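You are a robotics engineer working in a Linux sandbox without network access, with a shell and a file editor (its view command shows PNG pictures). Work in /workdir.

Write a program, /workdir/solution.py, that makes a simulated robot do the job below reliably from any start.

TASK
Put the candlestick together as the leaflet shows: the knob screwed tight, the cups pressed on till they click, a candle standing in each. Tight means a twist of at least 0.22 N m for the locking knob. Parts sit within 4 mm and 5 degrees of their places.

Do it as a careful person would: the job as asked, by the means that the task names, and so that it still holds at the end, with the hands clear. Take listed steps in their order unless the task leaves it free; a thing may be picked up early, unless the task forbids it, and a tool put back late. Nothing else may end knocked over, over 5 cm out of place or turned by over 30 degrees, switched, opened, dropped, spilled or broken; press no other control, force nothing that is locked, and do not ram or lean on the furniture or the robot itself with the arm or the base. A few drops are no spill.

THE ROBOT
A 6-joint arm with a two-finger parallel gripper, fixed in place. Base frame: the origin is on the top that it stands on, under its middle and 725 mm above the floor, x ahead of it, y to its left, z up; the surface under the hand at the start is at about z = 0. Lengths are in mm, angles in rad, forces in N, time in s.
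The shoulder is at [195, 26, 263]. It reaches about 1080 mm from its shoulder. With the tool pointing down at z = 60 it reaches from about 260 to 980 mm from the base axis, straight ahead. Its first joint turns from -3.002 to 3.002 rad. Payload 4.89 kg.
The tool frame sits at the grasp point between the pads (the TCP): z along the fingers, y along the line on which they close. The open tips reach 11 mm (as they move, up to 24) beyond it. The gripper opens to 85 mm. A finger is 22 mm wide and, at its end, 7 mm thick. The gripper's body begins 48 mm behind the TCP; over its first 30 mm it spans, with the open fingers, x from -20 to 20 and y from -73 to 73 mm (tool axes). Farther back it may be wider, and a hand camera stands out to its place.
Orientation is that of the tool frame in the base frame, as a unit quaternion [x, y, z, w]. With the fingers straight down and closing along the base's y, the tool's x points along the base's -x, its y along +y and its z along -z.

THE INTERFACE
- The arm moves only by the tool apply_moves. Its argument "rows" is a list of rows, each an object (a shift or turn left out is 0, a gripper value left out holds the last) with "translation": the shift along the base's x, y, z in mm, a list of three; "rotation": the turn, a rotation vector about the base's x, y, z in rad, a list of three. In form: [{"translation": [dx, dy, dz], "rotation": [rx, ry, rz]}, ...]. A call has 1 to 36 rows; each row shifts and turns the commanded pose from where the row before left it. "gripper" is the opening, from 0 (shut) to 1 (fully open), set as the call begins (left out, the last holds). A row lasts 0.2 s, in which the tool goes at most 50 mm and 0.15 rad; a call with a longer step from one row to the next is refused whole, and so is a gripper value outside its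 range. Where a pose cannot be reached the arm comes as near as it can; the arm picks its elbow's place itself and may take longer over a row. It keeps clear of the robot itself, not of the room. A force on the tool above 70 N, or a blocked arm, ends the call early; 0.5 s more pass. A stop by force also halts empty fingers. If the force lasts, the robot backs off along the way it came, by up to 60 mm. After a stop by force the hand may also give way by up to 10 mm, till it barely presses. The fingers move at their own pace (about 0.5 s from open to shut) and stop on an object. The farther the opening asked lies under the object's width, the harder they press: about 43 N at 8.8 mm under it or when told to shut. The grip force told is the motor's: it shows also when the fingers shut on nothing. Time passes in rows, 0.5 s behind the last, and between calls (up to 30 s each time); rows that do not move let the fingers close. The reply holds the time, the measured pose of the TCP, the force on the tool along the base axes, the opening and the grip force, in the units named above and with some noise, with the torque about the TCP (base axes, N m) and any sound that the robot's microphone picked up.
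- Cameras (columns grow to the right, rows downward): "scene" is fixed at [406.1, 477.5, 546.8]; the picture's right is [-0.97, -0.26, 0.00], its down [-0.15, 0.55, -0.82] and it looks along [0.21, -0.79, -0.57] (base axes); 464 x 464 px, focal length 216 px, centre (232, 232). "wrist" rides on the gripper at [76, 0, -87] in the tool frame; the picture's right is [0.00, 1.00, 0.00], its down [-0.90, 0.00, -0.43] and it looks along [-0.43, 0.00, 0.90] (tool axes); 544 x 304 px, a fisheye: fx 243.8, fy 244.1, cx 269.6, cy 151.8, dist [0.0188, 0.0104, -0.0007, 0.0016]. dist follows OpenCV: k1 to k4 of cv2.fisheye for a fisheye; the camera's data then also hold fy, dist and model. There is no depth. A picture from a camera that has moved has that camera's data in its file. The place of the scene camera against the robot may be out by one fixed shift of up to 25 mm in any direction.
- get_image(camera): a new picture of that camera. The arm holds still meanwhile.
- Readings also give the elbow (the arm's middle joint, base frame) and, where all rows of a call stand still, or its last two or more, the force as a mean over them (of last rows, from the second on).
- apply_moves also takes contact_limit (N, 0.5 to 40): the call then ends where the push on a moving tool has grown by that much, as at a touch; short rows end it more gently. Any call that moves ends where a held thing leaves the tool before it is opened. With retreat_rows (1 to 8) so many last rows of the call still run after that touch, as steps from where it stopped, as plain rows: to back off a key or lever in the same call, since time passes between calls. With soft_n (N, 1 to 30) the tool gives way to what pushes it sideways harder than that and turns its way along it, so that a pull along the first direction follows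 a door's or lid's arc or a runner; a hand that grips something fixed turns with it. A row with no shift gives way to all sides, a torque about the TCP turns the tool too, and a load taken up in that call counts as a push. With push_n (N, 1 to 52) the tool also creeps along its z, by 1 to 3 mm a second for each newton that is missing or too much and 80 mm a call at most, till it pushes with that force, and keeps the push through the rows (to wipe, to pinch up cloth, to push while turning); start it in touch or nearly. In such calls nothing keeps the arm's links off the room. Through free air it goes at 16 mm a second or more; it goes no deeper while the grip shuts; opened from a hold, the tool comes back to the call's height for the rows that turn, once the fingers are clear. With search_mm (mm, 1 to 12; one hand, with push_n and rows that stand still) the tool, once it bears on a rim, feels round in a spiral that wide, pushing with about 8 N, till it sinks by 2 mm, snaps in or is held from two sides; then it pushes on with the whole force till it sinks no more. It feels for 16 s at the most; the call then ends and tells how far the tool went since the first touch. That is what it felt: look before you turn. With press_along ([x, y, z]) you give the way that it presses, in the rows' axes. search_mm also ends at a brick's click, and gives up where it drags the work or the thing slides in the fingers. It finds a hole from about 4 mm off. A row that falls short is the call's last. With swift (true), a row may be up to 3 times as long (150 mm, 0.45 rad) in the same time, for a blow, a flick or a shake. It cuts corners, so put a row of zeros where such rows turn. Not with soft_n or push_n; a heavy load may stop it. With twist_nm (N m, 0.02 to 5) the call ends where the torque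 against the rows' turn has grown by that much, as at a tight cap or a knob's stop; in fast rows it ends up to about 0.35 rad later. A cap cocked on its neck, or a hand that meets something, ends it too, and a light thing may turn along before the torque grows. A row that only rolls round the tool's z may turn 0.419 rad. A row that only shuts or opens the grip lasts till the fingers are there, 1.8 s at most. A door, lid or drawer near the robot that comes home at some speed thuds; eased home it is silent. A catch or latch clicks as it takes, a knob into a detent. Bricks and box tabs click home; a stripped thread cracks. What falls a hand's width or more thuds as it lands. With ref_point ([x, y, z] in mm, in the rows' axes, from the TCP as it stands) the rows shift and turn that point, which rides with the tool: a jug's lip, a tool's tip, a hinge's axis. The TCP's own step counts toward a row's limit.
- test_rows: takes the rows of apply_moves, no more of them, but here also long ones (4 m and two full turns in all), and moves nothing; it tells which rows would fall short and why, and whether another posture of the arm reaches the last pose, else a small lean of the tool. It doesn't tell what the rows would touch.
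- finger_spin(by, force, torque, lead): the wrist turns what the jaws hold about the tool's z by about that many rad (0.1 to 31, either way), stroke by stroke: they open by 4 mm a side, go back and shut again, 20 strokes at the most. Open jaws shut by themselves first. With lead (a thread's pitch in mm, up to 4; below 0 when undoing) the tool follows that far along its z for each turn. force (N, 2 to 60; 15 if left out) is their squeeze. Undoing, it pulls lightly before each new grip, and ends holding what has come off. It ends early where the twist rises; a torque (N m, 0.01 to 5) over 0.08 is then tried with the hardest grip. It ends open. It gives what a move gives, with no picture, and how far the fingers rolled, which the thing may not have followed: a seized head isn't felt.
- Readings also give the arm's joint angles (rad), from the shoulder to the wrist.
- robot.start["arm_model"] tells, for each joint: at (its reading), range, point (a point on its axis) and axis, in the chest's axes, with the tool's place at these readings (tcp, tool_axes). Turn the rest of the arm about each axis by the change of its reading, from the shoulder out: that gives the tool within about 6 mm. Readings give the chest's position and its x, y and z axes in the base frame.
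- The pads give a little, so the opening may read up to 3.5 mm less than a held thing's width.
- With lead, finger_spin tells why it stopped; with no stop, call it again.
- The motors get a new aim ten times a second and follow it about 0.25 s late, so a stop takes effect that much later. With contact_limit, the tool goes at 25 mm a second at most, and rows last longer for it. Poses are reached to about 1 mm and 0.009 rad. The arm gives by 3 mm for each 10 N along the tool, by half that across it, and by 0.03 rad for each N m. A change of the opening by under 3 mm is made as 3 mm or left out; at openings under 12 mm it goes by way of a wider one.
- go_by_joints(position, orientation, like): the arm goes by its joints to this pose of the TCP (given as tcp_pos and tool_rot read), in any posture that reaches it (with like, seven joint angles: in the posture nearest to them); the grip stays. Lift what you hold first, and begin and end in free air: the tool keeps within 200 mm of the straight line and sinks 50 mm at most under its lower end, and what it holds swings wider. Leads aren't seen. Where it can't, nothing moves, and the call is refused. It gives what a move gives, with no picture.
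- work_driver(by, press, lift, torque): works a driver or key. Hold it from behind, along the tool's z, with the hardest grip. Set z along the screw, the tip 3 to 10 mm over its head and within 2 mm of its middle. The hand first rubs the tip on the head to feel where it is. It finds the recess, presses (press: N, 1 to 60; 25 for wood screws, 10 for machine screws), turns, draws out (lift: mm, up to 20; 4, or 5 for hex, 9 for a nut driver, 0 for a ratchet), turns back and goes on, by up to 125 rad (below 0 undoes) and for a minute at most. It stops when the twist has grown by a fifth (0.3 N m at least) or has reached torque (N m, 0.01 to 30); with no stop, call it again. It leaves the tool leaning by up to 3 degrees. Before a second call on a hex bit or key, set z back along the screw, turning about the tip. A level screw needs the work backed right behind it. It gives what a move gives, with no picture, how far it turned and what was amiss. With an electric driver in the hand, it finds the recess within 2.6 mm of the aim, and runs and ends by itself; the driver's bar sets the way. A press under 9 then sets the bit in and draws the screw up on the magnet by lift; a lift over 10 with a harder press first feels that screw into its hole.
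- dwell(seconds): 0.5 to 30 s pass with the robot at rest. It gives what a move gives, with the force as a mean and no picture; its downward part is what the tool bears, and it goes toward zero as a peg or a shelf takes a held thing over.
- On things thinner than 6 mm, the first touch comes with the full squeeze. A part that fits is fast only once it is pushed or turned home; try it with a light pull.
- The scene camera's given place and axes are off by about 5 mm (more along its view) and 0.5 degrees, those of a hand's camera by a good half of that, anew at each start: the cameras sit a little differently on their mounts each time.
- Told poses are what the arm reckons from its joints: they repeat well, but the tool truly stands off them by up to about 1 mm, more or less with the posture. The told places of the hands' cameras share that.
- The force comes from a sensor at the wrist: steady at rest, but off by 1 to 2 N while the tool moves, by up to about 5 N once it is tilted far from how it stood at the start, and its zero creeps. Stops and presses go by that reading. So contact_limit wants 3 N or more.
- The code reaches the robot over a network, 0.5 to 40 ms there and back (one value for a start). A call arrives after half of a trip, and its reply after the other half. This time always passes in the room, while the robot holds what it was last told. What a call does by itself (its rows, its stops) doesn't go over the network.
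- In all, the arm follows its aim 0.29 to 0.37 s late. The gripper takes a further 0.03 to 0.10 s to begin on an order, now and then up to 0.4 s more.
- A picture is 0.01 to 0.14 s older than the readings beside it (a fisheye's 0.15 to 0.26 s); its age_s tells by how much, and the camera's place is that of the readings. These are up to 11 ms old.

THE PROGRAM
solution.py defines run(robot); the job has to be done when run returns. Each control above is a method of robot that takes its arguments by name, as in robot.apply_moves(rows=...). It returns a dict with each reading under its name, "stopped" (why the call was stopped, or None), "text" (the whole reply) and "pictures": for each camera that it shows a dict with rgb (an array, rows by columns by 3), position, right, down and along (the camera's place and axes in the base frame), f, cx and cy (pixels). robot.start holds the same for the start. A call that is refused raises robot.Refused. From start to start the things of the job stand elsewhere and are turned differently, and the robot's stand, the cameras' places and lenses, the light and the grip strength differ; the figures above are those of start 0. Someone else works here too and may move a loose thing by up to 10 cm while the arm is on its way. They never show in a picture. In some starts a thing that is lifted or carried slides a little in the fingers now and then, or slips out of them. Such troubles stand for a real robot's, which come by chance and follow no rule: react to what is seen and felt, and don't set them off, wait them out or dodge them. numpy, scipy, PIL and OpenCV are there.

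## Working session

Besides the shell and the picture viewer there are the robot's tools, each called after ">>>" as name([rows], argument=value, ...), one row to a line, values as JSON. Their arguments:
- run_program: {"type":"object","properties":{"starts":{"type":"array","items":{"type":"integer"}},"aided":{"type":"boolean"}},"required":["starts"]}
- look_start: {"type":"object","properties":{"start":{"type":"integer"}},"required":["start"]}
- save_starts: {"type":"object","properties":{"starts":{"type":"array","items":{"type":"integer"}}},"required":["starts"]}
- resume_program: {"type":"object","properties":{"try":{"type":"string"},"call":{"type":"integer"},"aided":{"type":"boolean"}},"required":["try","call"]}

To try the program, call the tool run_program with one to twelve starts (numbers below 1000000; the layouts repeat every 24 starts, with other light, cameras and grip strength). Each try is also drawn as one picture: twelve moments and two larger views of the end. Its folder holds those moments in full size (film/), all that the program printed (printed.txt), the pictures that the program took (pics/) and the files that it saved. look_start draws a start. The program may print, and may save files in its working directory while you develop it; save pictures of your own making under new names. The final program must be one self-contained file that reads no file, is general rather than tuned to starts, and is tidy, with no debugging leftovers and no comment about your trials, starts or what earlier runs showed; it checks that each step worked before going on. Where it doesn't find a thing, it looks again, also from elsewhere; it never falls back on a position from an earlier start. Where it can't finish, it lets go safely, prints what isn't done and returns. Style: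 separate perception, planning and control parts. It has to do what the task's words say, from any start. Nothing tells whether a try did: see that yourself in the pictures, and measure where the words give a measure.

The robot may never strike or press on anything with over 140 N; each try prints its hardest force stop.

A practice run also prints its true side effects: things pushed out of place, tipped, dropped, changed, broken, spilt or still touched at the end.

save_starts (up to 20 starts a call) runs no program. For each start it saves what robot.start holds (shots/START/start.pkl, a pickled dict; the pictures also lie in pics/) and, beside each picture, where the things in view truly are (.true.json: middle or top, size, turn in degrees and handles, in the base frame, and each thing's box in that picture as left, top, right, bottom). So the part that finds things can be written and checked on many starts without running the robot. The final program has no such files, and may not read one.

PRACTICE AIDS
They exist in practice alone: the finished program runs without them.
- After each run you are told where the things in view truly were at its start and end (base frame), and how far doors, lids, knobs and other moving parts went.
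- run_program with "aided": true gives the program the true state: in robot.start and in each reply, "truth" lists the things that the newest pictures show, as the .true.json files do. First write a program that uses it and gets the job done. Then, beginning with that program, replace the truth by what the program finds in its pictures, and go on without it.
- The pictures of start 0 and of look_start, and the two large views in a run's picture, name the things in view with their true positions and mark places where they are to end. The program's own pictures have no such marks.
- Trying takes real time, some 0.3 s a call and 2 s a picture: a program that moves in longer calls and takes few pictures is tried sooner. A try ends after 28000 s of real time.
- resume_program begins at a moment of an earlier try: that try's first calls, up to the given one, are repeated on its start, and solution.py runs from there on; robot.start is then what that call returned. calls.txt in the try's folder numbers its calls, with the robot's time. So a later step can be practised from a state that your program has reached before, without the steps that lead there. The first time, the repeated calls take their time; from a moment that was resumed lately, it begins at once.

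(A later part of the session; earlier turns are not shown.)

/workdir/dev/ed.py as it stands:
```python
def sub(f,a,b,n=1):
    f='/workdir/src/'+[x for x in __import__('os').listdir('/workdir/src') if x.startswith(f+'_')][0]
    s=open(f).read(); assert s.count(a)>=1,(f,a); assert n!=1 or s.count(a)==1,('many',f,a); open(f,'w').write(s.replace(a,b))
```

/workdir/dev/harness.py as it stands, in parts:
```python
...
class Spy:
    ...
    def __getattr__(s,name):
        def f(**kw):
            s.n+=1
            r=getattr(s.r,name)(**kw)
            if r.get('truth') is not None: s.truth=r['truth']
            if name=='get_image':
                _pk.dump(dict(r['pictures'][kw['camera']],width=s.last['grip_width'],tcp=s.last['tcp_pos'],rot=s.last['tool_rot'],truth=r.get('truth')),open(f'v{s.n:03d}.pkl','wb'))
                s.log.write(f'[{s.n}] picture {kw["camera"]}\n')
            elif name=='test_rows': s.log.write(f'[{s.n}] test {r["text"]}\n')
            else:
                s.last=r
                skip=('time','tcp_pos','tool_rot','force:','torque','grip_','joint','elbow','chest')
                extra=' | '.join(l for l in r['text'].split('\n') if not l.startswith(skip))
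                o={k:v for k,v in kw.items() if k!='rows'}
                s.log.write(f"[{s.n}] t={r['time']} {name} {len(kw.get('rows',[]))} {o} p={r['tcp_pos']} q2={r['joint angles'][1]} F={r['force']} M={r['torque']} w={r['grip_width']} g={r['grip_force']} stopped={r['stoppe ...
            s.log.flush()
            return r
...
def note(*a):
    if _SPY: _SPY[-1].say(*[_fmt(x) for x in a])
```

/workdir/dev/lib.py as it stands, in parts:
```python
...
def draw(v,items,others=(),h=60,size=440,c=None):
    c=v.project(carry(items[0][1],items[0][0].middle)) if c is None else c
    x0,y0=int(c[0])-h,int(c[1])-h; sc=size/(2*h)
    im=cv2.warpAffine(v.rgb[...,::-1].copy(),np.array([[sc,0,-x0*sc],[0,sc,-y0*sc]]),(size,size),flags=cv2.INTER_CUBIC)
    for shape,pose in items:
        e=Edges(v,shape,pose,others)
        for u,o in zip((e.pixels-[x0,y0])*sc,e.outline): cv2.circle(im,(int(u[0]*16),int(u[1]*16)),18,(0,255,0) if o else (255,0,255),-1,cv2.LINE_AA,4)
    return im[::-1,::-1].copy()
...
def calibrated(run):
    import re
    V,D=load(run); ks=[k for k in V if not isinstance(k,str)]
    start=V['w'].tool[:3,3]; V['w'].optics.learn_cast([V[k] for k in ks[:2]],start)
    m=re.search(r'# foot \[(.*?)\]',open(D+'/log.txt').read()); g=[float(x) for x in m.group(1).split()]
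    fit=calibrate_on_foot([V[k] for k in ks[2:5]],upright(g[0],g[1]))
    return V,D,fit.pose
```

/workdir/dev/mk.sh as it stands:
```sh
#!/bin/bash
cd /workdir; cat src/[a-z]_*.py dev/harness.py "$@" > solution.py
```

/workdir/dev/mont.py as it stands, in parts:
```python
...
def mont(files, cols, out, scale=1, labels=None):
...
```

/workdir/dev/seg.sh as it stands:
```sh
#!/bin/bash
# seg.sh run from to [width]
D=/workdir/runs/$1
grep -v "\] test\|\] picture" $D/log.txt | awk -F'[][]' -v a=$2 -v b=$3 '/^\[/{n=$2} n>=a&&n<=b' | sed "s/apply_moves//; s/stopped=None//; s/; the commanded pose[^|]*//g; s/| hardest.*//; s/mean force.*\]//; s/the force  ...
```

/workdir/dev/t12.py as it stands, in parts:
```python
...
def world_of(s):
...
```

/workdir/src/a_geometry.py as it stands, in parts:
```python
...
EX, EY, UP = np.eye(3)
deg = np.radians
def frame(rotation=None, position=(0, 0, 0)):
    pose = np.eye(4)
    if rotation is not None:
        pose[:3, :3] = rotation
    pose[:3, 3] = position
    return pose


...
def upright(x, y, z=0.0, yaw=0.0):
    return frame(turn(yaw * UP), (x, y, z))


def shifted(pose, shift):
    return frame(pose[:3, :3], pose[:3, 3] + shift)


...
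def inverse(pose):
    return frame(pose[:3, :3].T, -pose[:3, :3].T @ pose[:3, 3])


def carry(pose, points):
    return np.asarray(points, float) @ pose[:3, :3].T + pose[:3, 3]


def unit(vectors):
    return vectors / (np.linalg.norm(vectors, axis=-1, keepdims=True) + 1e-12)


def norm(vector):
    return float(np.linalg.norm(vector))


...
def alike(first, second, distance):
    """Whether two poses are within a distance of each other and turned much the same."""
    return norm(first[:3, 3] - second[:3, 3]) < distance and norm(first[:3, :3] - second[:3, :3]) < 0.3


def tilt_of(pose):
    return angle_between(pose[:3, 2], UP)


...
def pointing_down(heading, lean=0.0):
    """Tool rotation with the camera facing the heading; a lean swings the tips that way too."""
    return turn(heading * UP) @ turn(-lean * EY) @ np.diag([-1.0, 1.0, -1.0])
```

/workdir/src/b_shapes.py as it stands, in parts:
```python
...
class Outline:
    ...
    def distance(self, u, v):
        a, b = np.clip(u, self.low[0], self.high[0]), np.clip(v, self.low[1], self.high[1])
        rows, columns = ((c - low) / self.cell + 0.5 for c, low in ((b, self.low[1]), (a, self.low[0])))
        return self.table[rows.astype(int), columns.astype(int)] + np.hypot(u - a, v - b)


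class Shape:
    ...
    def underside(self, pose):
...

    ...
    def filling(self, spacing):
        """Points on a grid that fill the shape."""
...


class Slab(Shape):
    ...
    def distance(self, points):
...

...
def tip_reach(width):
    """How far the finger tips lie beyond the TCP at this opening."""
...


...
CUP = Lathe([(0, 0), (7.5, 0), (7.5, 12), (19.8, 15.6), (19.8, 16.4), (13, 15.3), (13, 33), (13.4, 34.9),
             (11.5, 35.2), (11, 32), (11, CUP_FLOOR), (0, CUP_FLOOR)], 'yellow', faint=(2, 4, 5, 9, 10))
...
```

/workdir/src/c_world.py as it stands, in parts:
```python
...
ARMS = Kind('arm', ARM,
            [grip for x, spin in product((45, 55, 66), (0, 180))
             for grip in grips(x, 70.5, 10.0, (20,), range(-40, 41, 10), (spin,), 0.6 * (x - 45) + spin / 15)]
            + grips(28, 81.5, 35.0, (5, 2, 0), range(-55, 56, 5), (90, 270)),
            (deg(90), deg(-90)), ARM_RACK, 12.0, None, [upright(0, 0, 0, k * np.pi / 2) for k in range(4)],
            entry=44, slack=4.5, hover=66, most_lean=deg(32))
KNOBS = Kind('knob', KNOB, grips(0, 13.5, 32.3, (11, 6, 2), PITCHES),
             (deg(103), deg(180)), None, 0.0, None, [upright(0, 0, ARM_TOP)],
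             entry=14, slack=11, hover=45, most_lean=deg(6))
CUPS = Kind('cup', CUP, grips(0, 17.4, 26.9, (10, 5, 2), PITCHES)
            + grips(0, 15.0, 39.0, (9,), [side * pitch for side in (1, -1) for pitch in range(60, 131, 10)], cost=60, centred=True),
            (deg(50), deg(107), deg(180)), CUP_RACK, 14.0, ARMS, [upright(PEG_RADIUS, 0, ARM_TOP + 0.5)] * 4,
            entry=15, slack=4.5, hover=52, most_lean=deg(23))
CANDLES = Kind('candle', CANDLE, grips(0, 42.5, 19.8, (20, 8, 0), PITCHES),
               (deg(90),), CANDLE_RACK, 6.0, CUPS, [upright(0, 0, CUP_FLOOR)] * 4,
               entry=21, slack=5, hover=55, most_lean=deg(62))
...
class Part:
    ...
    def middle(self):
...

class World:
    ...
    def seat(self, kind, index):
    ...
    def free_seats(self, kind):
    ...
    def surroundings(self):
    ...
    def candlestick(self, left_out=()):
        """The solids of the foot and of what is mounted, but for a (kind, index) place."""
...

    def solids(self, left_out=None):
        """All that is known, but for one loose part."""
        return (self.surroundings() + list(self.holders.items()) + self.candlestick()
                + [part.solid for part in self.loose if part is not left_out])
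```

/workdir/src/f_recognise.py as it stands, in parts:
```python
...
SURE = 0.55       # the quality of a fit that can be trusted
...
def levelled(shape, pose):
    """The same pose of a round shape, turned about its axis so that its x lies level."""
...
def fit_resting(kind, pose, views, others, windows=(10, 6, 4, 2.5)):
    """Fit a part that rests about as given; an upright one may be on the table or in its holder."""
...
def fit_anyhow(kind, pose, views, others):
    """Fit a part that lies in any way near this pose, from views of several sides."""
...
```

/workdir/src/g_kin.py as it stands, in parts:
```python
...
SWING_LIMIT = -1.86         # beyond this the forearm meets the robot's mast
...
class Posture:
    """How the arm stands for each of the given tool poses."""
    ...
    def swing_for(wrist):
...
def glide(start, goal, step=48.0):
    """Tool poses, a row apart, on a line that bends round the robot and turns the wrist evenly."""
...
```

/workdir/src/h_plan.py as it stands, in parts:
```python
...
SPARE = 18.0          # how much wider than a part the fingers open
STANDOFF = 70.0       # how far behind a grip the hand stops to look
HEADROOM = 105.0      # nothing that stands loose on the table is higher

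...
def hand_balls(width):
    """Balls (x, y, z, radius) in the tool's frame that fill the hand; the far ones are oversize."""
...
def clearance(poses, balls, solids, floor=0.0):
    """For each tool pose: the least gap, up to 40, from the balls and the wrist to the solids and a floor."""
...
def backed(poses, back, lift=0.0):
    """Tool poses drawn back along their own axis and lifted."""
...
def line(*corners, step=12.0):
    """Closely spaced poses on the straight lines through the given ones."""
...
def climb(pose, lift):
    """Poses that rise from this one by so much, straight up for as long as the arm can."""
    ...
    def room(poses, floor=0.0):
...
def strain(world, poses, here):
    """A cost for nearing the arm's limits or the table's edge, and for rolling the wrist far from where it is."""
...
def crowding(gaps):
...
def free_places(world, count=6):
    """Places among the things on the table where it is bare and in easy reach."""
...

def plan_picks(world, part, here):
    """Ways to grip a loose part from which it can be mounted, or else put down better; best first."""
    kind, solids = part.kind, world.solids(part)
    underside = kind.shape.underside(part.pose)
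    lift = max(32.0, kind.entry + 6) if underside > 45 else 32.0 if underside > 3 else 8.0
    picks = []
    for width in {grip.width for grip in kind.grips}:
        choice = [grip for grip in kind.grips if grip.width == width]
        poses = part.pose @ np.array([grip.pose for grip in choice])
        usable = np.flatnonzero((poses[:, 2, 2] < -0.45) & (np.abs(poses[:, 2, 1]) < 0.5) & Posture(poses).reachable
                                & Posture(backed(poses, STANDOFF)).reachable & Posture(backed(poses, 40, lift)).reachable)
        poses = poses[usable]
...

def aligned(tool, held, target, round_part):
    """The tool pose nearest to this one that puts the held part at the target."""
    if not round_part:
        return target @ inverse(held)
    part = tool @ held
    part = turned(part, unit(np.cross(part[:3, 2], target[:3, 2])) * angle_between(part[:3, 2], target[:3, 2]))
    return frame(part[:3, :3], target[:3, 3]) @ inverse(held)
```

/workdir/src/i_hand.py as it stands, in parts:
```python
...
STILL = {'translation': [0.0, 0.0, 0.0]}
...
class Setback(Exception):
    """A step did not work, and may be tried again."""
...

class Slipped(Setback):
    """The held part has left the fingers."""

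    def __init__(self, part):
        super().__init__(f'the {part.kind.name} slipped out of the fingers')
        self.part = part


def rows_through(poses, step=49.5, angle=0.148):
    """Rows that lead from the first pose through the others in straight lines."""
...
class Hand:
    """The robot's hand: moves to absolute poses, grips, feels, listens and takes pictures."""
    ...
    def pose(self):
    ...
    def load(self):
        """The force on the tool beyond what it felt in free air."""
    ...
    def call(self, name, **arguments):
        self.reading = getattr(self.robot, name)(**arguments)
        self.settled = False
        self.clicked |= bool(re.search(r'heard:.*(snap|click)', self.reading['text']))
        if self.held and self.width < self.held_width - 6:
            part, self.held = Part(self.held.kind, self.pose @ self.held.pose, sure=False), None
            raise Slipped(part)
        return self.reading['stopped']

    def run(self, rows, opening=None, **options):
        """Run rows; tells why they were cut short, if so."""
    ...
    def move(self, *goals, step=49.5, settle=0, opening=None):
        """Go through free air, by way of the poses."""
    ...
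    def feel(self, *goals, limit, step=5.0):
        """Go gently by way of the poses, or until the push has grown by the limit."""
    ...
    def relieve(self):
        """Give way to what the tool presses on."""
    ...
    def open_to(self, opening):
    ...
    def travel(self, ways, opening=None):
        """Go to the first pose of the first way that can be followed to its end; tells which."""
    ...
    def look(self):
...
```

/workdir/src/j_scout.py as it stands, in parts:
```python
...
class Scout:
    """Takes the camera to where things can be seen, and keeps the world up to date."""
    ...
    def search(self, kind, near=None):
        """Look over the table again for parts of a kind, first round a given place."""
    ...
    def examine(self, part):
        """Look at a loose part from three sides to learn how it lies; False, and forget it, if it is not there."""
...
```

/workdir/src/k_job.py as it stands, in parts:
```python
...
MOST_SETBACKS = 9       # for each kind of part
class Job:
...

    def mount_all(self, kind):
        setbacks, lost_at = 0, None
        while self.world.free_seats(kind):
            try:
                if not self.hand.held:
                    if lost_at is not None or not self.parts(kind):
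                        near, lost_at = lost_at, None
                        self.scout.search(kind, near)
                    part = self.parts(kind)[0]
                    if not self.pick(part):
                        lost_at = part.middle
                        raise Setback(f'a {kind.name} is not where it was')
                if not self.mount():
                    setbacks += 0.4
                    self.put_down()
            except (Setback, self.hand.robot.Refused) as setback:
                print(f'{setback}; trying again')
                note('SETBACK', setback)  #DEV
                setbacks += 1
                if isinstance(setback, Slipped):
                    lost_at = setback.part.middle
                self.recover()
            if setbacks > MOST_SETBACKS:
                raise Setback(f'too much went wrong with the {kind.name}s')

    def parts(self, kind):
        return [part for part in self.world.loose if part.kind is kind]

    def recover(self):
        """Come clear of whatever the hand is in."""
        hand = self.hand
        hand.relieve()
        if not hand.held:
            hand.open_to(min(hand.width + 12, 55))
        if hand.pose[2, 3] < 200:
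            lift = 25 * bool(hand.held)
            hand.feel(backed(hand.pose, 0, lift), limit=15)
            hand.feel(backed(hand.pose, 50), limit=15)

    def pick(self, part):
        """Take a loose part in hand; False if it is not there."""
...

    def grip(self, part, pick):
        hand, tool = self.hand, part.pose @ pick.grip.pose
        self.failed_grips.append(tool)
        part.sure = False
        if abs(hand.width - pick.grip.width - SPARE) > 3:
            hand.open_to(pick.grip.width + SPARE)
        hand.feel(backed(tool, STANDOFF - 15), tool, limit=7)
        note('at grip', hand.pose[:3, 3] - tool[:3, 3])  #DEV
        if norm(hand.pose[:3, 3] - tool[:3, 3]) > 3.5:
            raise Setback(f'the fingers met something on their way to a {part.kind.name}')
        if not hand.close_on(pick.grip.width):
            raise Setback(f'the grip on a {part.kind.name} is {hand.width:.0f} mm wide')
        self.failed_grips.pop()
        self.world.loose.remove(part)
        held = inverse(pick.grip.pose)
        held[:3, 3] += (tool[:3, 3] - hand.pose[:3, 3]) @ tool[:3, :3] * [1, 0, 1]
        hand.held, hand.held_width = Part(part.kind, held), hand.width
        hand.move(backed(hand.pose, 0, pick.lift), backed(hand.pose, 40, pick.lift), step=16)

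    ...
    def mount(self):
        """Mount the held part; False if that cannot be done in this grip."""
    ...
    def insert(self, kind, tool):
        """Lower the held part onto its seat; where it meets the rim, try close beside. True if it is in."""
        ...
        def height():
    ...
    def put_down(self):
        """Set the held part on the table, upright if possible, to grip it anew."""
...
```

```bash
cd /workdir; cat > /tmp/t.py <<'E'
import sys; sys.path.insert(0,'/workdir/dev')
from t12 import *
V,D=load('017_start100')
w=world_of(4)
w.loose=[p for p in w.loose if p.kind in (CANDLES,)]
for k in (ARMS,KNOBS):
    for i in w.free_seats(k): w.mounted[k,i]=inverse(w.foot)@w.seat(k,i)
s=frame(V[165].tool[:3,:3],(76.8,-480.6,76.5)); g=V[175].tool
Q=Posture(s); print(s[:3,3],s[:3,2],Q.swing,Q.rearing,Q.radius,Q.span,Q.roll,Q.pitch,Q.bank)
Q=Posture(g); print(g[:3,3],g[:3,2],Q.swing,Q.rearing,Q.radius,Q.span,Q.roll,Q.pitch,Q.bank)
balls=hand_balls(27); solids=w.solids()
for h in (135,170,210,250,300,360):
    up,down=(climb(pose,h-(carry(pose,balls[:,:3])[:,2]-balls[:,3]).min()) for pose in (s,g))
    ac=glide(up[-1],down[-1]); P=Posture(np.array(ac))
    print(h,[u[:3,3].round() for u in up],clearance(line(*up),balls,solids).min(),clearance(line(*down),balls,solids).min(),P.reachable.astype(int),clearance(up[-1:]+ac,balls,solids,HEADROOM).min())
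    print(P.swing[:8],P.rearing.round())
E
python3 /tmp/t.py
```

```text
[  76.8 -480.6   76.5] [-0.16 -0.57 -0.81] -1.8060350484395744 -252.67652592327497 347.65326494314763 245.1910550875404 2.4477038121930708 -0.6306288414515889 -0.023335925794256286
[ 269.22 -195.88  197.16] [-0.33  0.09 -0.94] -1.0256054278959938 78.13864200818071 361.3129841849975 303.35824314445415 2.3999757731341 0.2559744157928067 -0.2364748352605514
135 [array([  77., -481.,   76.]), array([  77., -481.,  166.])] 12.93895776446334 40.0 [1 1 1 1 1 1 1 1 1 1] 12.93895776446334
[-1.73 -1.64 -1.56 -1.48 -1.4  -1.32 -1.24 -1.17] [-86. -60. -36. -13.   8.  27.  43.  57.  69.  78.]
170 [array([  77., -481.,   76.]), array([  77., -481.,  201.])] 12.93895776446334 40.0 [1 1 1 1 1 1 1 1 1 1] 12.93895776446334
[-1.73 -1.64 -1.56 -1.48 -1.4  -1.32 -1.24 -1.17] [-37. -19.  -1.  15.  29.  43.  54.  64.  72.  78.]
210 [array([  77., -481.,   76.]), array([  77., -481.,  241.])] 12.93895776446334 40.0 [1 1 1 1 1 1 1 1 1 1] 12.93895776446334
[-1.73 -1.64 -1.56 -1.48 -1.4  -1.32 -1.24 -1.17] [ 17.  33.  48.  61.  72.  83.  91.  98. 103. 106.]
250 [array([  77., -481.,   76.]), array([  77., -481.,  281.])] 12.93895776446334 40.0 [1 1 1 1 1 1 1 1 1 1] 12.93895776446334
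[-1.73 -1.64 -1.56 -1.48 -1.4  -1.32 -1.24 -1.17] [ 61.  75.  87.  97. 106. 113. 119. 123. 126. 127.]
300 [array([  77., -481.,   76.]), array([  77., -481.,  331.])] 12.93895776446334 40.0 [1 1 1 1 1 1 1 1 1 1] 12.93895776446334
[-1.73 -1.64 -1.56 -1.48 -1.4  -1.32 -1.24 -1.17] [102. 113. 122. 129. 135. 139. 142. 144. 145. 144.]
360 [array([  77., -481.,   76.]), array([  77., -481.,  391.])] 12.93895776446334 40.0 [1 1 1 1 1 1 1 1 1 1] 12.93895776446334
[-1.73 -1.64 -1.56 -1.48 -1.4  -1.32 -1.24 -1.17] [134. 141. 147. 151. 154. 156. 157. 157. 155. 153.]
```

```bash
cd /workdir/dev; cat > /tmp/e4.py <<'E'
import sys; sys.path.insert(0,'/workdir/dev')
from ed import sub
sub('h',"    least = min(2.0, room([start, goal]) - 0.5)\n","    at_ends = room([start, goal]) - 0.5\n    least = min(2.0, at_ends)\n")
sub('h',"    gap, route = max(options, key=lambda option: option[0], default=(0, None))\n    return route if gap > 8 else None","    gap, route = max(options, key=lambda option: option[0], default=(-np.inf, None))\n    return route if gap > min(8.0, at_ends) else None")
sub('h','''    gaps = np.min([shape.distance(carry(inverse(pose), places))''','''    tools = np.array([frame(pointing_down(yaw), place + 60 * UP) for place, yaw in zip(places, Posture.swing_for(places))])
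    posture = Posture(tools.reshape(-1, 4, 4))
    handy = posture.easy & (posture.swing > SWING_LIMIT + 0.15) & (clearance(tools, hand_balls(50), world.surroundings()) > 15)
    gaps = np.min([shape.distance(carry(inverse(pose), places))''')
sub('h',"and gaps[k] > 60 and all","and handy[k] and gaps[k] > 60 and all")
sub('k','''            if height() < max(kind.slack, kind.entry - 5):
                return bool(touched) and -7 < height() < kind.slack
''','''            if height() < kind.slack:
                return bool(touched) and height() > -7
''')
E
python3 /tmp/e4.py; cd ..; sed -i "s/ q2={r\['joint angles'\]\[1\]}/ R={r['tool_rot']} q={r['joint angles'][:2]}/" dev/harness.py; sed -i 's/| cut -c1-\${4:-210}/| sed "s\/ R=\\[[^]]*\\]\/\/" | cut -c1-${4:-210}/' dev/seg.sh
cat > /tmp/t.py <<'E'
import sys; sys.path.insert(0,'/workdir/dev')
from t12 import *
V,D,foot=calibrated('017_start108')
w=world_of(12)
w.loose=[p for p in w.loose if p.kind in (CANDLES,)]
for k in (ARMS,KNOBS):
    for i in w.free_seats(k): w.mounted[k,i]=inverse(w.foot)@w.seat(k,i)
f=fit_anyhow(CUPS,upright(200,-178),[V[k] for k in (213,216,219)],w.solids())
B=Part(CUPS,levelled(CUP,f.pose)); print(f.quality,B.pose[:3,2],B.middle)
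A=Part(CUPS,upright(121,-179))
pickle.dump((A.pose,B.pose),open('/tmp/AB.pkl','wb'))
c=sorted(w.loose,key=lambda p:-p.middle[1])
for n in (0,1,2,4):
    for p in (A,B):
        w.loose=c[n:]+[p]
        P=plan_picks(w,p,V[219].tool); print(n,p.middle,[(round(b.cost),b.grip.family,b.tool[:3,2].round(2)) for b in P[:2]])
mont([draw(V[k],[(CUP,B.pose),(CUP,A.pose)],h=100) for k in (213,216,219)],3,'/workdir/view/a.png',1)
E
python3 /tmp/t.py
```

```text
0.7727272727272727 [-0.77 -0.24  0.6 ] [ 200.12 -178.39   15.61]
0 [ 121.  -179.    17.6] []
0 [ 200.12 -178.39   15.61] []
1 [ 121.  -179.    17.6] []
1 [ 200.12 -178.39   15.61] []
2 [ 121.  -179.    17.6] []
2 [ 200.12 -178.39   15.61] []
4 [ 121.  -179.    17.6] []
4 [ 200.12 -178.39   15.61] []
```

View /workdir/view/a.png

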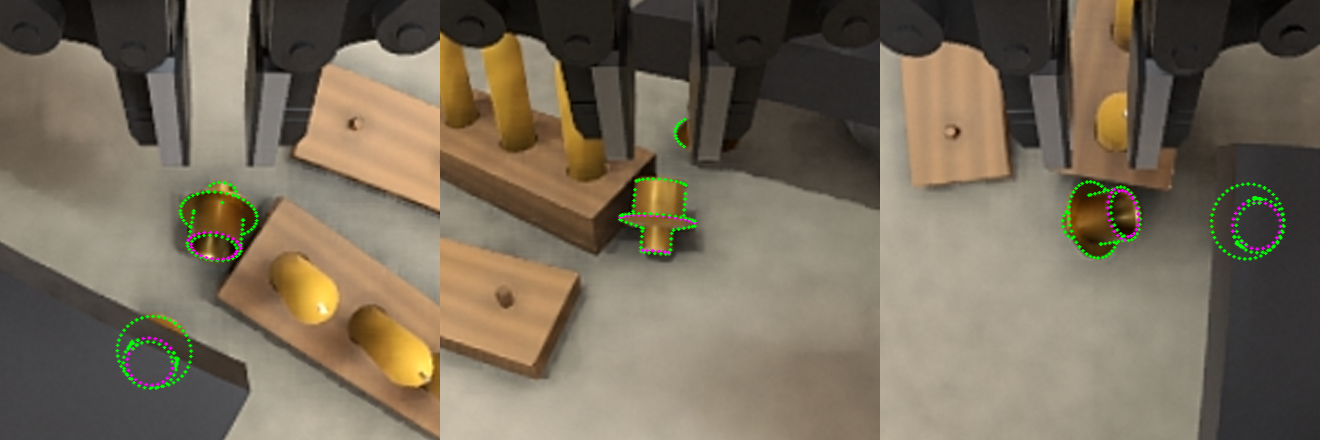

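```bash
cd /workdir; cat > /tmp/t.py <<'E'
import sys; sys.path.insert(0,'/workdir/dev')
from t12 import *
w=world_of(12)
cand=[p for p in w.loose if p.kind in (CANDLES,)]
A,B=pickle.load(open('/tmp/AB.pkl','rb'))
for name,pose in (('A',A),('B',B)):
  for L in (cand,[]):
    w.loose=L; solids=w.solids(); out=[]
    for g in CUPS.grips:
        t=pose@g.pose
        if t[2,2]>-0.2 or abs(t[2,1])>0.7: continue
        P=Posture(np.array([t,backed(t,70)]))
        if not P.reachable.all(): continue
        gaps=[min(clearance([backed(t,b)],hand_balls(round(g.width+sp)),solids)[0] for b in (0,20,45,70)) for sp in (18,10)]
        out.append((round(gaps[1],1),round(gaps[0],1),g.family,t[:3,2].round(2),round(t[2,1],2)))
    print(name,len(L))
    for o in sorted(out,key=lambda o:-o[0])[:4]: print('  ',o)
E
python3 /tmp/t.py
```

```text
A 4
   (np.float64(-10.2), np.float64(-10.2), (0, 10, -70, None, 26.9), array([-0.81, -0.47, -0.34]), np.float64(0.0))
   (np.float64(-10.2), np.float64(-10.2), (0, 5, -70, None, 26.9), array([-0.81, -0.47, -0.34]), np.float64(0.0))
   (np.float64(-10.2), np.float64(-11.5), (0, 2, -70, None, 26.9), array([-0.91, -0.24, -0.34]), np.float64(0.0))
   (np.float64(-10.2), np.float64(-10.2), (0, 2, -70, None, 26.9), array([-0.81, -0.47, -0.34]), np.float64(0.0))
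A 0
   (np.float64(1.7), np.float64(2.2), (0, 2, -60, None, 26.9), array([-0.87,  0.  , -0.5 ]), np.float64(0.0))
   (np.float64(0.1), np.float64(0.3), (0, 5, -60, None, 26.9), array([-0.87,  0.  , -0.5 ]), np.float64(0.0))
   (np.float64(-2.3), np.float64(-2.1), (0, 10, -60, None, 26.9), array([-0.87,  0.  , -0.5 ]), np.float64(0.0))
   (np.float64(-3.4), np.float64(-4.0), (0, 2, -60, None, 26.9), array([-0.84, -0.22, -0.5 ]), np.float64(0.0))
B 4
   (np.float64(-5.7), np.float64(-6.4), (0, 2, -80, None, 26.9), array([-0.43, -0.13, -0.89]), np.float64(0.0))
   (np.float64(-5.7), np.float64(-6.4), (0, 2, 80, None, 26.9), array([-0.43, -0.13, -0.89]), np.float64(-0.0))
   (np.float64(-6.7), np.float64(-8.0), (0, 5, -80, None, 26.9), array([-0.43, -0.13, -0.89]), np.float64(0.0))
   (np.float64(-6.7), np.float64(-8.0), (0, 5, 80, None, 26.9), array([-0.43, -0.13, -0.89]), np.float64(-0.0))
B 0
   (np.float64(-5.7), np.float64(-6.4), (0, 2, -80, None, 26.9), array([-0.43, -0.13, -0.89]), np.float64(0.0))
   (np.float64(-5.7), np.float64(-6.4), (0, 2, 80, None, 26.9), array([-0.43, -0.13, -0.89]), np.float64(-0.0))
   (np.float64(-6.7), np.float64(-8.0), (0, 5, -80, None, 26.9), array([-0.43, -0.13, -0.89]), np.float64(0.0))
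   (np.float64(-6.7), np.float64(-8.0), (0, 5, 80, None, 26.9), array([-0.43, -0.13, -0.89]), np.float64(-0.0))
```

```bash
cd /workdir; dev/seg.sh 017_start112 200 207 330 | grep -v "#"; dev/seg.sh 017_start112 231 235 330| grep -v "#"; dev/seg.sh 017_start108 194 199 330| grep -v "#"; grep -h "^\[205\]" runs/017_start112/log.txt | cut -c150-700;  grep -h "^\[198\]" runs/017_start108/log.txt | cut -c150-700
```

```text
[200] t=361.1  3 {gripper: 0.23} p=[72.5, -430.9, 37.1] q2=0.457 F=[-0.6, 0.6, -0.3] M=[-0.02, -0.1, 0.0] w=31.8 g=26.2  
[201] t=362.6  4 {} p=[78.4, -434.5, 84.6] q2=0.33 F=[-0.7, 0.2, -1.3] M=[-0.02, -0.08, -0.01] w=31.8 g=26.6  
[203] t=363.9  3 {} p=[72.1, -430.9, 86.9] q2=0.316 F=[-0.3, 0.2, -0.6] M=[-0.03, -0.02, -0.01] w=31.8 g=26.1  
[205] t=366.5  4 {} p=[71.9, -432.5, 58.6] q2=0.4 F=[0.0, 5.4, 31.8] M=[0.17, -0.07, -0.01] w=25.5 g=16.6  
[206] t=368.2  2 {} p=[71.9, -432.2, 60.6] q2=0.393 F=[-1.0, -0.6, 8.1] M=[0.04, -0.14, -0.02] w=22.9 g=13.8  
[207] t=370.0  2 {} p=[72.2, -431.2, 63.5] q2=0.382 F=[1.0, 0.8, 7.4] M=[-0.02, -0.07, 0.0] w=10.7 g=0.0 stopped=stopped in row 2: the held thing left the tool
[231] t=413.1  3 {gripper: 0.23} p=[71.7, -430.4, 37.3] q2=0.457 F=[0.3, -0.1, -0.3] M=[0.03, 0.02, -0.01] w=32.9 g=26.6  
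[232] t=414.6  4 {} p=[77.9, -431.7, 84.5] q2=0.321 F=[-0.9, 0.1, -0.6] M=[0.0, -0.12, -0.02] w=32.9 g=26.6  
[234] t=416.8  9 {} p=[73.0, -370.2, 100.9] q2=0.159 F=[-0.5, -0.4, -0.9] M=[0.08, -0.06, -0.02] w=20.0 g=0.0 stopped=stopped in row 7: the held thing left the tool
[235] t=418.0  2 {gripper: 0.37} p=[73.0, -370.2, 100.8] q2=0.159 F=[-0.7, -0.4, -0.8] M=[0.07, -0.09, -0.01] w=31.8 g=0.1  
[194] t=378.2  14 {contact_limit: 7} p=[194.8, -134.1, 43.2] q2=0.265 F=[0.6, -0.5, -0.5] M=[0.05, 0.09, -0.01] w=44.8 g=0.1  
[195] t=379.7  3 {gripper: 0.17} p=[195.6, -135.0, 43.6] q2=0.265 F=[0.0, -0.3, 0.0] M=[0.02, 0.01, -0.04] w=26.8 g=32.9  
[196] t=381.1  4 {} p=[215.2, -134.1, 86.2] q2=0.049 F=[-0.4, -0.8, -0.7] M=[0.06, -0.03, -0.07] w=26.8 g=32.5  
[198] t=382.7  16 {} p=[278.9, -239.1, 178.9] q2=0.03 F=[0.5, -1.1, 0.0] M=[0.09, 0.06, -0.05] w=14.8 g=0.0 stopped=stopped in row 5: the held thing left the tool
[199] t=384.0  2 {gripper: 0.31} p=[279.0, -239.2, 178.9] q2=0.03 F=[0.1, 0.2, 0.3] M=[-0.06, 0.02, 0.04] w=26.8 g=0.0  

held thing left the tool; the commanded pose is now the measured one heard: thud | stopped in row 5: the held thing left the tool; the commanded pose is now the measured one
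```

```bash
cd /workdir/dev; cat > /tmp/e5.py <<'E'
import sys; sys.path.insert(0,'/workdir/dev')
from ed import sub
sub('c','''    def solids(self, left_out=None):
        """All that is known, but for one loose part."""
        return (self.surroundings() + list(self.holders.items()) + self.candlestick()
                + [part.solid for part in self.loose if part is not left_out])
''','''    def solids(self, *left_out):
        """All that is known, but for some loose parts."""
        return (self.surroundings() + list(self.holders.items()) + self.candlestick()
                + [part.solid for part in self.loose if part not in left_out])

    def neighbours(self, part, reach):
        """The other loose parts within reach of this one, nearest first."""
        near = [other for other in self.loose if other is not part and norm(other.middle - part.middle) < reach]
        return sorted(near, key=lambda other: norm(other.middle - part.middle))
''')
sub('h','''def plan_picks(world, part, here):''','''def plan_picks(world, part, here, ignored=()):''')
sub('h','''    kind, solids = part.kind, world.solids(part)
    underside''','''    kind, solids = part.kind, world.solids(part, *ignored)
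    underside''')
sub('h','''def aligned(''','''def plan_shoves(world, part, here):
    """Ways (above, behind, through, up) for the shut fingers to shove a part out into the open; best first."""
    solids, balls, places = world.solids(part), hand_balls(0), free_places(world)
    body, ways, costs = carry(part.pose, part.kind.shape.filling(4)), [], []
    hands = np.array([frame(pointing_down(deg(heading), lean))
                      for heading, lean in product(range(0, 360, 30), (0, 0.3, -0.3, 0.6, -0.6, 0.9, -0.9))])
    hands = backed(hands, tip_reach(0))
    lowest = np.array([(carry(pose, balls[:, :3])[:, 2] - balls[:, 3]).min() for pose in hands])
    hands[:, 2, 3] += part.kind.shape.underside(part.pose) + 4 - lowest
    for ahead in map(level, deg(np.arange(0, 360, 15))):
        gaps = [min(shape.distance(carry(inverse(pose), body + distance * ahead)).min() for shape, pose in solids)
                for distance in np.linspace(0, SHOVE, 6)]
        if min(gaps) < min(gaps[0], 0) - 1.5 or not places:
            continue
        in_line = np.abs((body - part.middle) @ np.cross(UP, ahead)) < 14
        rear = ((body[in_line] - part.middle) @ ahead).min()
        behind, through = hands.copy(), hands.copy()
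        behind[:, :2, 3] += (part.middle + (rear - 20) * ahead)[:2]
        through[:, :2, 3] += (part.middle + (rear - 10 + SHOVE) * ahead)[:2]
        options = np.stack([backed(behind, STANDOFF), behind, through, backed(through, STANDOFF)], axis=1)
        options = options[Posture(options).reachable.all(axis=1)]
        room = np.full(len(options), np.inf)
        for leg, share in product(range(3), np.linspace(0, 1, 5)):
            poses = (1 - share) * options[room > 0, leg] + share * options[room > 0, leg + 1]
            room[room > 0] = np.minimum(room[room > 0], clearance(poses, balls, solids + [part.solid] * (leg == 0)))
        gain = min(gaps[-1], 50) - 0.15 * min(norm(part.middle + SHOVE * ahead - place) for place in places)
        ways += list(options)
        costs += list(crowding(room) + strain(world, options[:, 1], here) + 20 * (1 + options[:, 1, 2, 2]) - 2 * gain)
    return [list(ways[k]) for k in np.argsort(costs) if np.isfinite(costs[k])]


def aligned(''')
sub('h',"HEADROOM = 105.0 ","SHOVE = 60.0          # how far a part that cannot be gripped is shoved\nHEADROOM = 105.0 ")
sub('i','''        if self.held and self.width < self.held_width - 6:''','''        if self.held and (self.width < self.held_width - 6 or 'left the tool' in (self.reading['stopped'] or '')):''')
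s=open('/workdir/src/k_job.py').read()
a=s.index('    def mount_all('); b=s.index('    def grip(')
s=s[:a]+'''    def mount_all(self, kind):
        hand, setbacks, lost = self.hand, 0, None
        while self.world.free_seats(kind):
            try:
                if not hand.held:
                    if lost or not self.parts(kind):
                        missing, lost = lost, None
                        self.scout.search(missing.kind if missing else kind, missing and missing.middle)
                        continue
                    self.fetch(self.parts(kind)[0])
                if not (hand.held and hand.held.kind is kind and self.mount()):
                    setbacks += 0.4
                    if hand.held:
                        self.put_down()
            except (Setback, hand.robot.Refused) as setback:
                print(f'{setback}; trying again')
                note('SETBACK', setback)  #DEV
                setbacks += 1
                if isinstance(setback, Lost):
                    lost = setback.part
                self.recover()
            if setbacks > MOST_SETBACKS:
                raise Setback(f'too much went wrong with the {kind.name}s')

    def parts(self, kind):
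        return [part for part in self.world.loose if part.kind is kind]

    def recover(self):
        """Come clear of whatever the hand is in."""
        hand = self.hand
        hand.relieve()
        if not hand.held:
            hand.open_to(min(hand.width + 12, 55))
        if hand.pose[2, 3] < 200:
            lift = 25 * bool(hand.held)
            hand.feel(backed(hand.pose, 0, lift), limit=15)
            hand.feel(backed(hand.pose, 50), limit=15)

    def fetch(self, part):
        """Take a loose part in hand; if it is hemmed in, take a neighbour instead or shove it clear."""
        hand, world = self.hand, self.world
        if self.pick(part):
            return
        near = world.neighbours(part, 150)
        shoves = [] if near and plan_picks(world, part, hand.pose, near) else plan_shoves(world, part, hand.pose)
        note('hemmed in', len(near), len(shoves))  #DEV
        if shoves:
            self.shove(part, shoves)
        elif not any(self.pick(other) for other in near):
            world.loose.append(world.loose.pop(world.loose.index(part)))
            part.sure = False
            raise Setback(f'there is no way to grip a {part.kind.name}')

    def shove(self, part, ways):
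        hand = self.hand
        above, behind, through, _ = ways[hand.travel(ways, opening=0)]
        part.sure = False
        if not hand.feel(behind, limit=6):
            hand.feel(through, limit=7)
            shift = (hand.pose[:3, 3] - behind[:3, 3]) * [1, 1, 0]
            part.pose = shifted(part.pose, unit(shift) * max(norm(shift) - 10, 0))
            note('shoved', shift)  #DEV
            hand.move(shifted(hand.pose, -4 * unit(shift)))
        hand.feel(backed(hand.pose, STANDOFF), limit=15)

    def pick(self, part):
        """Take a loose part in hand; False if there is no way to grip it."""
        hand, world, kind = self.hand, self.world, part.kind
        examined = False
        for _ in range(5):
            if not part.sure:
                examined = True
                if not self.scout.examine(part):
                    raise Lost(part, 'is not where it was')
            picks = [pick for pick in plan_picks(world, part, hand.pose)
                     if sum(alike(pick.tool, tool, 8) for tool in self.failed_grips) < 2]
            if not picks and examined:
                return False
            if not picks:
                part.sure = False
                continue
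            pick = picks[hand.travel([pick.way for pick in picks], picks[0].grip.width + SPARE)]
            fit = fit_resting(kind, part.pose, [hand.look()], world.solids(part))
            moved = carry(fit.pose, kind.shape.middle) - part.middle
            note('pick', kind.name, pick.grip.family, round(pick.cost), fit.quality, moved, part.middle)  #DEV
            if fit.quality < SURE and not (examined and fit.quality > 0.3):
                part.sure = False
                continue
            if fit.quality >= SURE:
                part.pose = fit.pose if kind.shape.period or tilt_of(part.pose) > 0.3 else shifted(part.pose, moved)
            if norm(moved) < 6 or fit.quality < SURE:
                self.grip(part, pick)
                return True
        raise Setback(f'a {kind.name} could not be seen well')

'''+s[b:]
open('/workdir/src/k_job.py','w').write(s)
sub('i','''class Slipped(Setback):
    """The held part has left the fingers."""

    def __init__(self, part):
        super().__init__(f'the {part.kind.name} slipped out of the fingers')
        self.part = part
''','''class Lost(Setback):
    """A part has gone from the fingers or from its place, and has to be looked for."""

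    def __init__(self, part, how):
        super().__init__(f'a {part.kind.name} {how}')
        self.part = part
''')
sub('i',"raise Slipped(part)","raise Lost(part, 'slipped out of the fingers')")
E
python3 /tmp/e5.py; cd ..; cat > /tmp/t.py <<'E'
import sys; sys.path.insert(0,'/workdir/dev')
from t12 import *
w=world_of(12)
w.loose=[p for p in w.loose if p.kind in (CANDLES,)]
A,B=[Part(CUPS,p) for p in pickle.load(open('/tmp/AB.pkl','rb'))]
w.loose+=[A,B]; here=frame(pointing_down(-1),(300,-300,300))
for p in (A,B):
    t=time.time(); S=plan_shoves(w,p,here); print(len(S),time.time()-t)
    for s in S[:3]: print(s[1][:3,3],s[2][:3,3],s[1][:3,2])
    print(len(plan_picks(w,p,here,w.neighbours(p,150))))
E
python3 /tmp/t.py
```

```text
0 0.6095664501190186
0
8 0.5169093608856201
[ 252.77 -187.46   26.06] [ 185.16 -169.34   26.06] [-0.78  0.   -0.62]
[ 247.85 -187.15   34.12] [ 187.23 -152.15   34.12] [-0.68 -0.39 -0.62]
[ 252.36 -168.99   26.06] [ 182.36 -168.99   26.06] [-0.68 -0.39 -0.62]
0
```

```bash
cd /workdir; cat > dev/drop.py <<'E'

# dev only: lets parts fall now and then
MOST_SETBACKS=14
_rng=None
_move=Hand.move
def _dropping(self,*goals,**kw):
    global _rng
    if _rng is None: _rng=np.random.default_rng(int(abs(self.robot.start['tcp_pos'][0]*10+self.robot.start['pictures']['scene']['position'][0]*10)))
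    h=self.held
    if h and kw.get('settle')==2 and goals and not getattr(h,'diced',0):
        h.diced=1
        if _rng.random()<DROP.get(h.kind.name,0):
            rows=rows_through([self.pose,*goals]); k=int(_rng.integers(0,6))
            if k: self.run(rows[:k])
            self.robot.apply_moves(rows=[STILL]*3,gripper=(self.width+15)/85)
            note('DROPPED',h.kind.name,self.pose[:3,3])
            self.run([STILL]*3,max(self.held_width-12,0))
    return _move(self,*goals,**kw)
Hand.move=_dropping
_ex=Scout.examine
def _examine(self,part):
    r=_ex(self,part); T=self.hand.robot.truth
    if T:
        T=sorted([t for t in T if t['name'].endswith(part.kind.name)],key=lambda t:norm(np.array(t['centre'])-part.middle))[:1]
        note('truth',[(np.array(t['centre']),t['tilt']) for t in T])
    return r
Scout.examine=_examine
DROP={'arm':0.3,'knob':0.5,'cup':0.3,'candle':0.3}
E
dev/mk.sh dev/drop.py
```

```text
(no output)
```

>>> run_program(starts=[2,7,9,13], aided=true)

```text
start 2: the program ran to its end; ended at 1150 s after 579 calls; force stops 0; side effects: none; picture: runs/018_start2/film.png
truly, at the start (base frame, mm): candlestick foot middle [530.0, -298.0, 57.0], turned 106.0 degrees; candlestick arm middle [841.0, -224.0, 40.0], turned -120.0 degrees; taper candle middle [385.0, -338.0, 54.0], turned 171.0 degrees; candlestick arm middle [804.0, -204.0, 40.0], turned -120.0 degrees; taper candle middle [336.0, -330.0, 54.0], turned 171.0 degrees; candlestick arm middle [768.0, -183.0, 40.0], turned -120.0 degrees; taper candle middle [287.0, -322.0, 54.0], turned 171.0 degrees; candlestick arm middle [731.0, -162.0, 40.0], turned -120.0 degrees; taper candle middle [237.0, -314.0, 54.0], turned 171.0 degrees; candle cup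 middle [168.0, -428.0, 18.0], turned 85.0 degrees; candle cup middle [578.0, -131.0, 18.0], turned 145.0 degrees; candle cup middle [453.0, -160.0, 18.0], turned 139.0 degrees; candle cup middle [298.0, -422.0, 18.0], turned 23.0 degrees; locking knob middle [695.0, -428.0, 20.0], turned 2.0 degrees; cup holder middle [290.0, -215.0, 12.0], turned 180.0 degrees; candle holder middle [311.0, -326.0, 14.0], turned 171.0 degrees
truly, at the end (base frame, mm): candlestick foot middle [530.0, -298.0, 57.0], turned 106.0 degrees; candlestick arm middle [752.0, -331.0, 5.0], turned 171.0 degrees; taper candle middle [385.0, -338.0, 54.0], turned 171.0 degrees; candlestick arm middle [593.0, -281.0, 85.0], turned 16.0 degrees; taper candle middle [336.0, -330.0, 54.0], turned 171.0 degrees; candlestick arm middle [548.0, -361.0, 85.0], turned -74.0 degrees; taper candle middle [287.0, -322.0, 54.0], turned 171.0 degrees; candlestick arm middle [468.0, -317.0, 85.0], turned -164.0 degrees; taper candle middle [237.0, -314.0, 54.0], turned 171.0 degrees; candle cup middle [168.0, -428.0, 18.0], turned 85.0 degrees; candle cup middle [578.0, -131.0, 18.0], turned 145.0 degrees; candle cup middle [453.0, -160.0, 18.0], turned 139.0 degrees; candle cup middle [298.0, -422.0, 18.0], turned 23.0 degrees; locking knob middle [695.0, -428.0, 20.0], turned 2.0 degrees; leaflet middle [565.0, -575.0, 133.0], turned -180.0 degrees; arm holder middle [786.0, -193.0, 11.0], turned 150.0 degrees
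a arm slipped out of the fingers; trying again
a arm slipped out of the fingers; trying again
Stopped: too much went wrong with the arms.
Not mounted: 1 arm(s), 1 knob(s), 4 cup(s), 4 candle(s).

start 7: the program ran to its end; ended at 54 s after 45 calls; force stops 0; side effects: none; picture: runs/018_start7/film.png
truly, at the start (base frame, mm): candlestick foot middle [327.0, -365.0, 57.0], turned -126.0 degrees; candlestick arm middle [361.0, -89.0, 40.0], turned -16.0 degrees; taper candle middle [402.0, -549.0, 54.0], turned -89.0 degrees; candlestick arm middle [350.0, -130.0, 40.0], turned -16.0 degrees; taper candle middle [403.0, -599.0, 54.0], turned -89.0 degrees; candlestick arm middle [339.0, -170.0, 40.0], turned -16.0 degrees; taper candle middle [404.0, -649.0, 54.0], turned -89.0 degrees; candlestick arm middle [327.0, -211.0, 40.0], turned -16.0 degrees; taper candle middle [404.0, -699.0, 54.0], turned -89.0 degrees; candle cup middle [107.0, -605.0, 18.0], turned -88.0 degrees; candle cup middle [89.0, -348.0, 18.0], turned -89.0 degrees; candle cup middle [184.0, -758.0, 18.0], turned -23.0 degrees; candle cup middle [370.0, -764.0, 18.0], turned 83.0 degrees; locking knob middle [155.0, -391.0, 20.0], turned 66.0 degrees; leaflet middle [572.0, -339.0, 133.0], turned -89.0 degrees; arm holder middle [344.0, -150.0, 11.0], turned -106.0 degrees
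truly, at the end (base frame, mm): candlestick foot middle [327.0, -365.0, 57.0], turned -126.0 degrees; candlestick arm middle [361.0, -89.0, 40.0], turned -16.0 degrees; taper candle middle [402.0, -549.0, 54.0], turned -89.0 degrees; candlestick arm middle [350.0, -130.0, 40.0], turned -16.0 degrees; taper candle middle [403.0, -599.0, 54.0], turned -89.0 degrees; candlestick arm middle [339.0, -170.0, 40.0], turned -16.0 degrees; taper candle middle [404.0, -649.0, 54.0], turned -89.0 degrees; candlestick arm middle [327.0, -211.0, 40.0], turned -16.0 degrees; taper candle middle [404.0, -699.0, 54.0], turned -89.0 degrees; candle cup middle [107.0, -605.0, 18.0], turned -88.0 degrees; candle cup middle [89.0, -348.0, 18.0], turned -89.0 degrees; candle cup middle [370.0, -764.0, 18.0], turned 83.0 degrees; locking knob middle [155.0, -391.0, 20.0], turned 66.0 degrees; cup holder middle [215.0, -610.0, 12.0], turned -90.0 degrees
Stopped: the foot was not found.
Not mounted: 4 arm(s), 1 knob(s), 4 cup(s), 4 candle(s).

start 9: the program ran to its end; ended at 1092 s after 557 calls; force stops 0; side effects: none; picture: runs/018_start9/film.png
truly, at the start (base frame, mm): candlestick foot middle [525.0, -45.0, 57.0], turned -178.0 degrees; candlestick arm middle [882.0, -329.0, 40.0], turned -125.0 degrees; taper candle middle [417.0, -347.0, 54.0], turned 174.0 degrees; candlestick arm middle [848.0, -305.0, 40.0], turned -125.0 degrees; taper candle middle [367.0, -342.0, 54.0], turned 174.0 degrees; candlestick arm middle [814.0, -280.0, 40.0], turned -125.0 degrees; taper candle middle [317.0, -337.0, 54.0], turned 174.0 degrees; candlestick arm middle [779.0, -256.0, 40.0], turned -125.0 degrees; taper candle middle [267.0, -332.0, 54.0],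 turned 174.0 degrees; candle cup middle [650.0, -321.0, 18.0], turned -100.0 degrees; candle cup middle [219.0, -139.0, 18.0], turned 68.0 degrees; candle cup middle [119.0, -298.0, 18.0], turned -77.0 degrees; candle cup middle [196.0, -440.0, 18.0], turned -111.0 degrees; locking knob middle [569.0, -295.0, 20.0], turned -156.0 degrees
truly, at the end (base frame, mm): candlestick foot middle [525.0, -45.0, 57.0], turned -178.0 degrees; candlestick arm middle [883.0, -329.0, 40.0], turned -125.0 degrees; taper candle middle [417.0, -347.0, 54.0], turned 174.0 degrees; candlestick arm middle [708.0, -126.0, 5.0], turned 147.0 degrees; taper candle middle [367.0, -342.0, 54.0], turned 174.0 degrees; candlestick arm middle [460.0, -48.0, 85.0], turned -178.0 degrees; taper candle middle [317.0, -337.0, 54.0], turned 174.0 degrees; candlestick arm middle [528.0, -110.0, 85.0], turned -88.0 degrees; taper candle middle [267.0, -332.0, 54.0], turned 174.0 degrees; candle cup middle [650.0, -321.0, 18.0], turned -100.0 degrees; candle cup middle [219.0, -139.0, 18.0], turned 68.0 degrees; candle cup middle [119.0, -298.0, 18.0], turned -77.0 degrees; candle cup middle [196.0, -440.0, 18.0], turned -111.0 degrees; locking knob middle [569.0, -295.0, 20.0], turned -156.0 degrees; arm holder middle [831.0, -292.0, 11.0], turned 145.0 degrees
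a arm slipped out of the fingers; trying again
a arm slipped out of the fingers; trying again
a arm slipped out of the fingers; trying again
a arm is not where it was; trying again
a arm is not where it was; trying again
Stopped: too much went wrong with the arms.
Not mounted: 2 arm(s), 1 knob(s), 4 cup(s), 4 candle(s).

start 13: the program ran to its end; ended at 945 s after 544 calls; force stops 0; side effects: none; picture: runs/018_start13/film.png
truly, at the start (base frame, mm): candlestick foot middle [533.0, -2.0, 57.0], turned -56.0 degrees; candlestick arm middle [276.0, 201.0, 40.0], turned 19.0 degrees; taper candle middle [681.0, -180.0, 54.0], turned -20.0 degrees; candlestick arm middle [290.0, 161.0, 40.0], turned 19.0 degrees; taper candle middle [728.0, -197.0, 54.0], turned -20.0 degrees; candlestick arm middle [304.0, 121.0, 40.0], turned 19.0 degrees; taper candle middle [775.0, -214.0, 54.0], turned -20.0 degrees; candlestick arm middle [317.0, 81.0, 40.0], turned 19.0 degrees; taper candle middle [822.0, -232.0, 54.0], turned -20.0 degrees; candle cup middle [606.0, -336.0, 18.0], turned -52.0 degrees; candle cup middle [411.0, -192.0, 18.0], turned 155.0 degrees; candle cup middle [486.0, -218.0, 18.0], turned -100.0 degrees; candle cup middle [579.0, -149.0, 18.0], turned 92.0 degrees; locking knob middle [456.0, 199.0, 20.0], turned -121.0 degrees; cup holder middle [646.0, -269.0, 12.0], turned -42.0 degrees; candle holder middle [752.0, -206.0, 14.0], turned -20.0 degrees
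truly, at the end (base frame, mm): candlestick foot middle [533.0, -2.0, 57.0], turned -56.0 degrees; candlestick arm middle [479.0, -39.0, 86.0], turned -146.0 degrees; taper candle middle [593.0, -93.0, 166.0], turned -15.0 degrees; candlestick arm middle [497.0, 51.0, 86.0], turned 124.0 degrees; taper candle middle [624.0, 58.0, 165.0], turned -1.0 degrees; candlestick arm middle [568.0, -56.0, 86.0], turned -57.0 degrees; taper candle middle [472.0, 88.0, 165.0], turned 25.0 degrees; candlestick arm middle [587.0, 33.0, 85.0], turned 33.0 degrees; taper candle middle [443.0, -63.0, 166.0], turned -16.0 degrees; candle cup middle [443.0, -64.0, 120.0], turned 58.0 degrees; candle cup middle [472.0, 88.0, 120.0], turned -143.0 degrees; candle cup middle [593.0, -94.0, 120.0], turned 144.0 degrees; candle cup middle [624.0, 58.0, 120.0], turned 81.0 degrees; locking knob middle [533.0, -2.0, 122.0], turned -147.0 degrees; leaflet middle [737.0, 139.0, 133.0], turned -44.0 degrees; arm holder middle [296.0, 141.0, 11.0], turned -71.0 degrees
a knob slipped out of the fingers; trying again
a cup slipped out of the fingers; trying again
a cup slipped out of the fingers; trying again
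a cup slipped out of the fingers; trying again
a cup slipped out of the fingers; trying again
a cup is not where it was; trying again
a cup slipped out of the fingers; trying again
a candle slipped out of the fingers; trying again
the fingers met something on their way to a candle; trying again
a candle is not where it was; trying again
The candlestick is put together.
```

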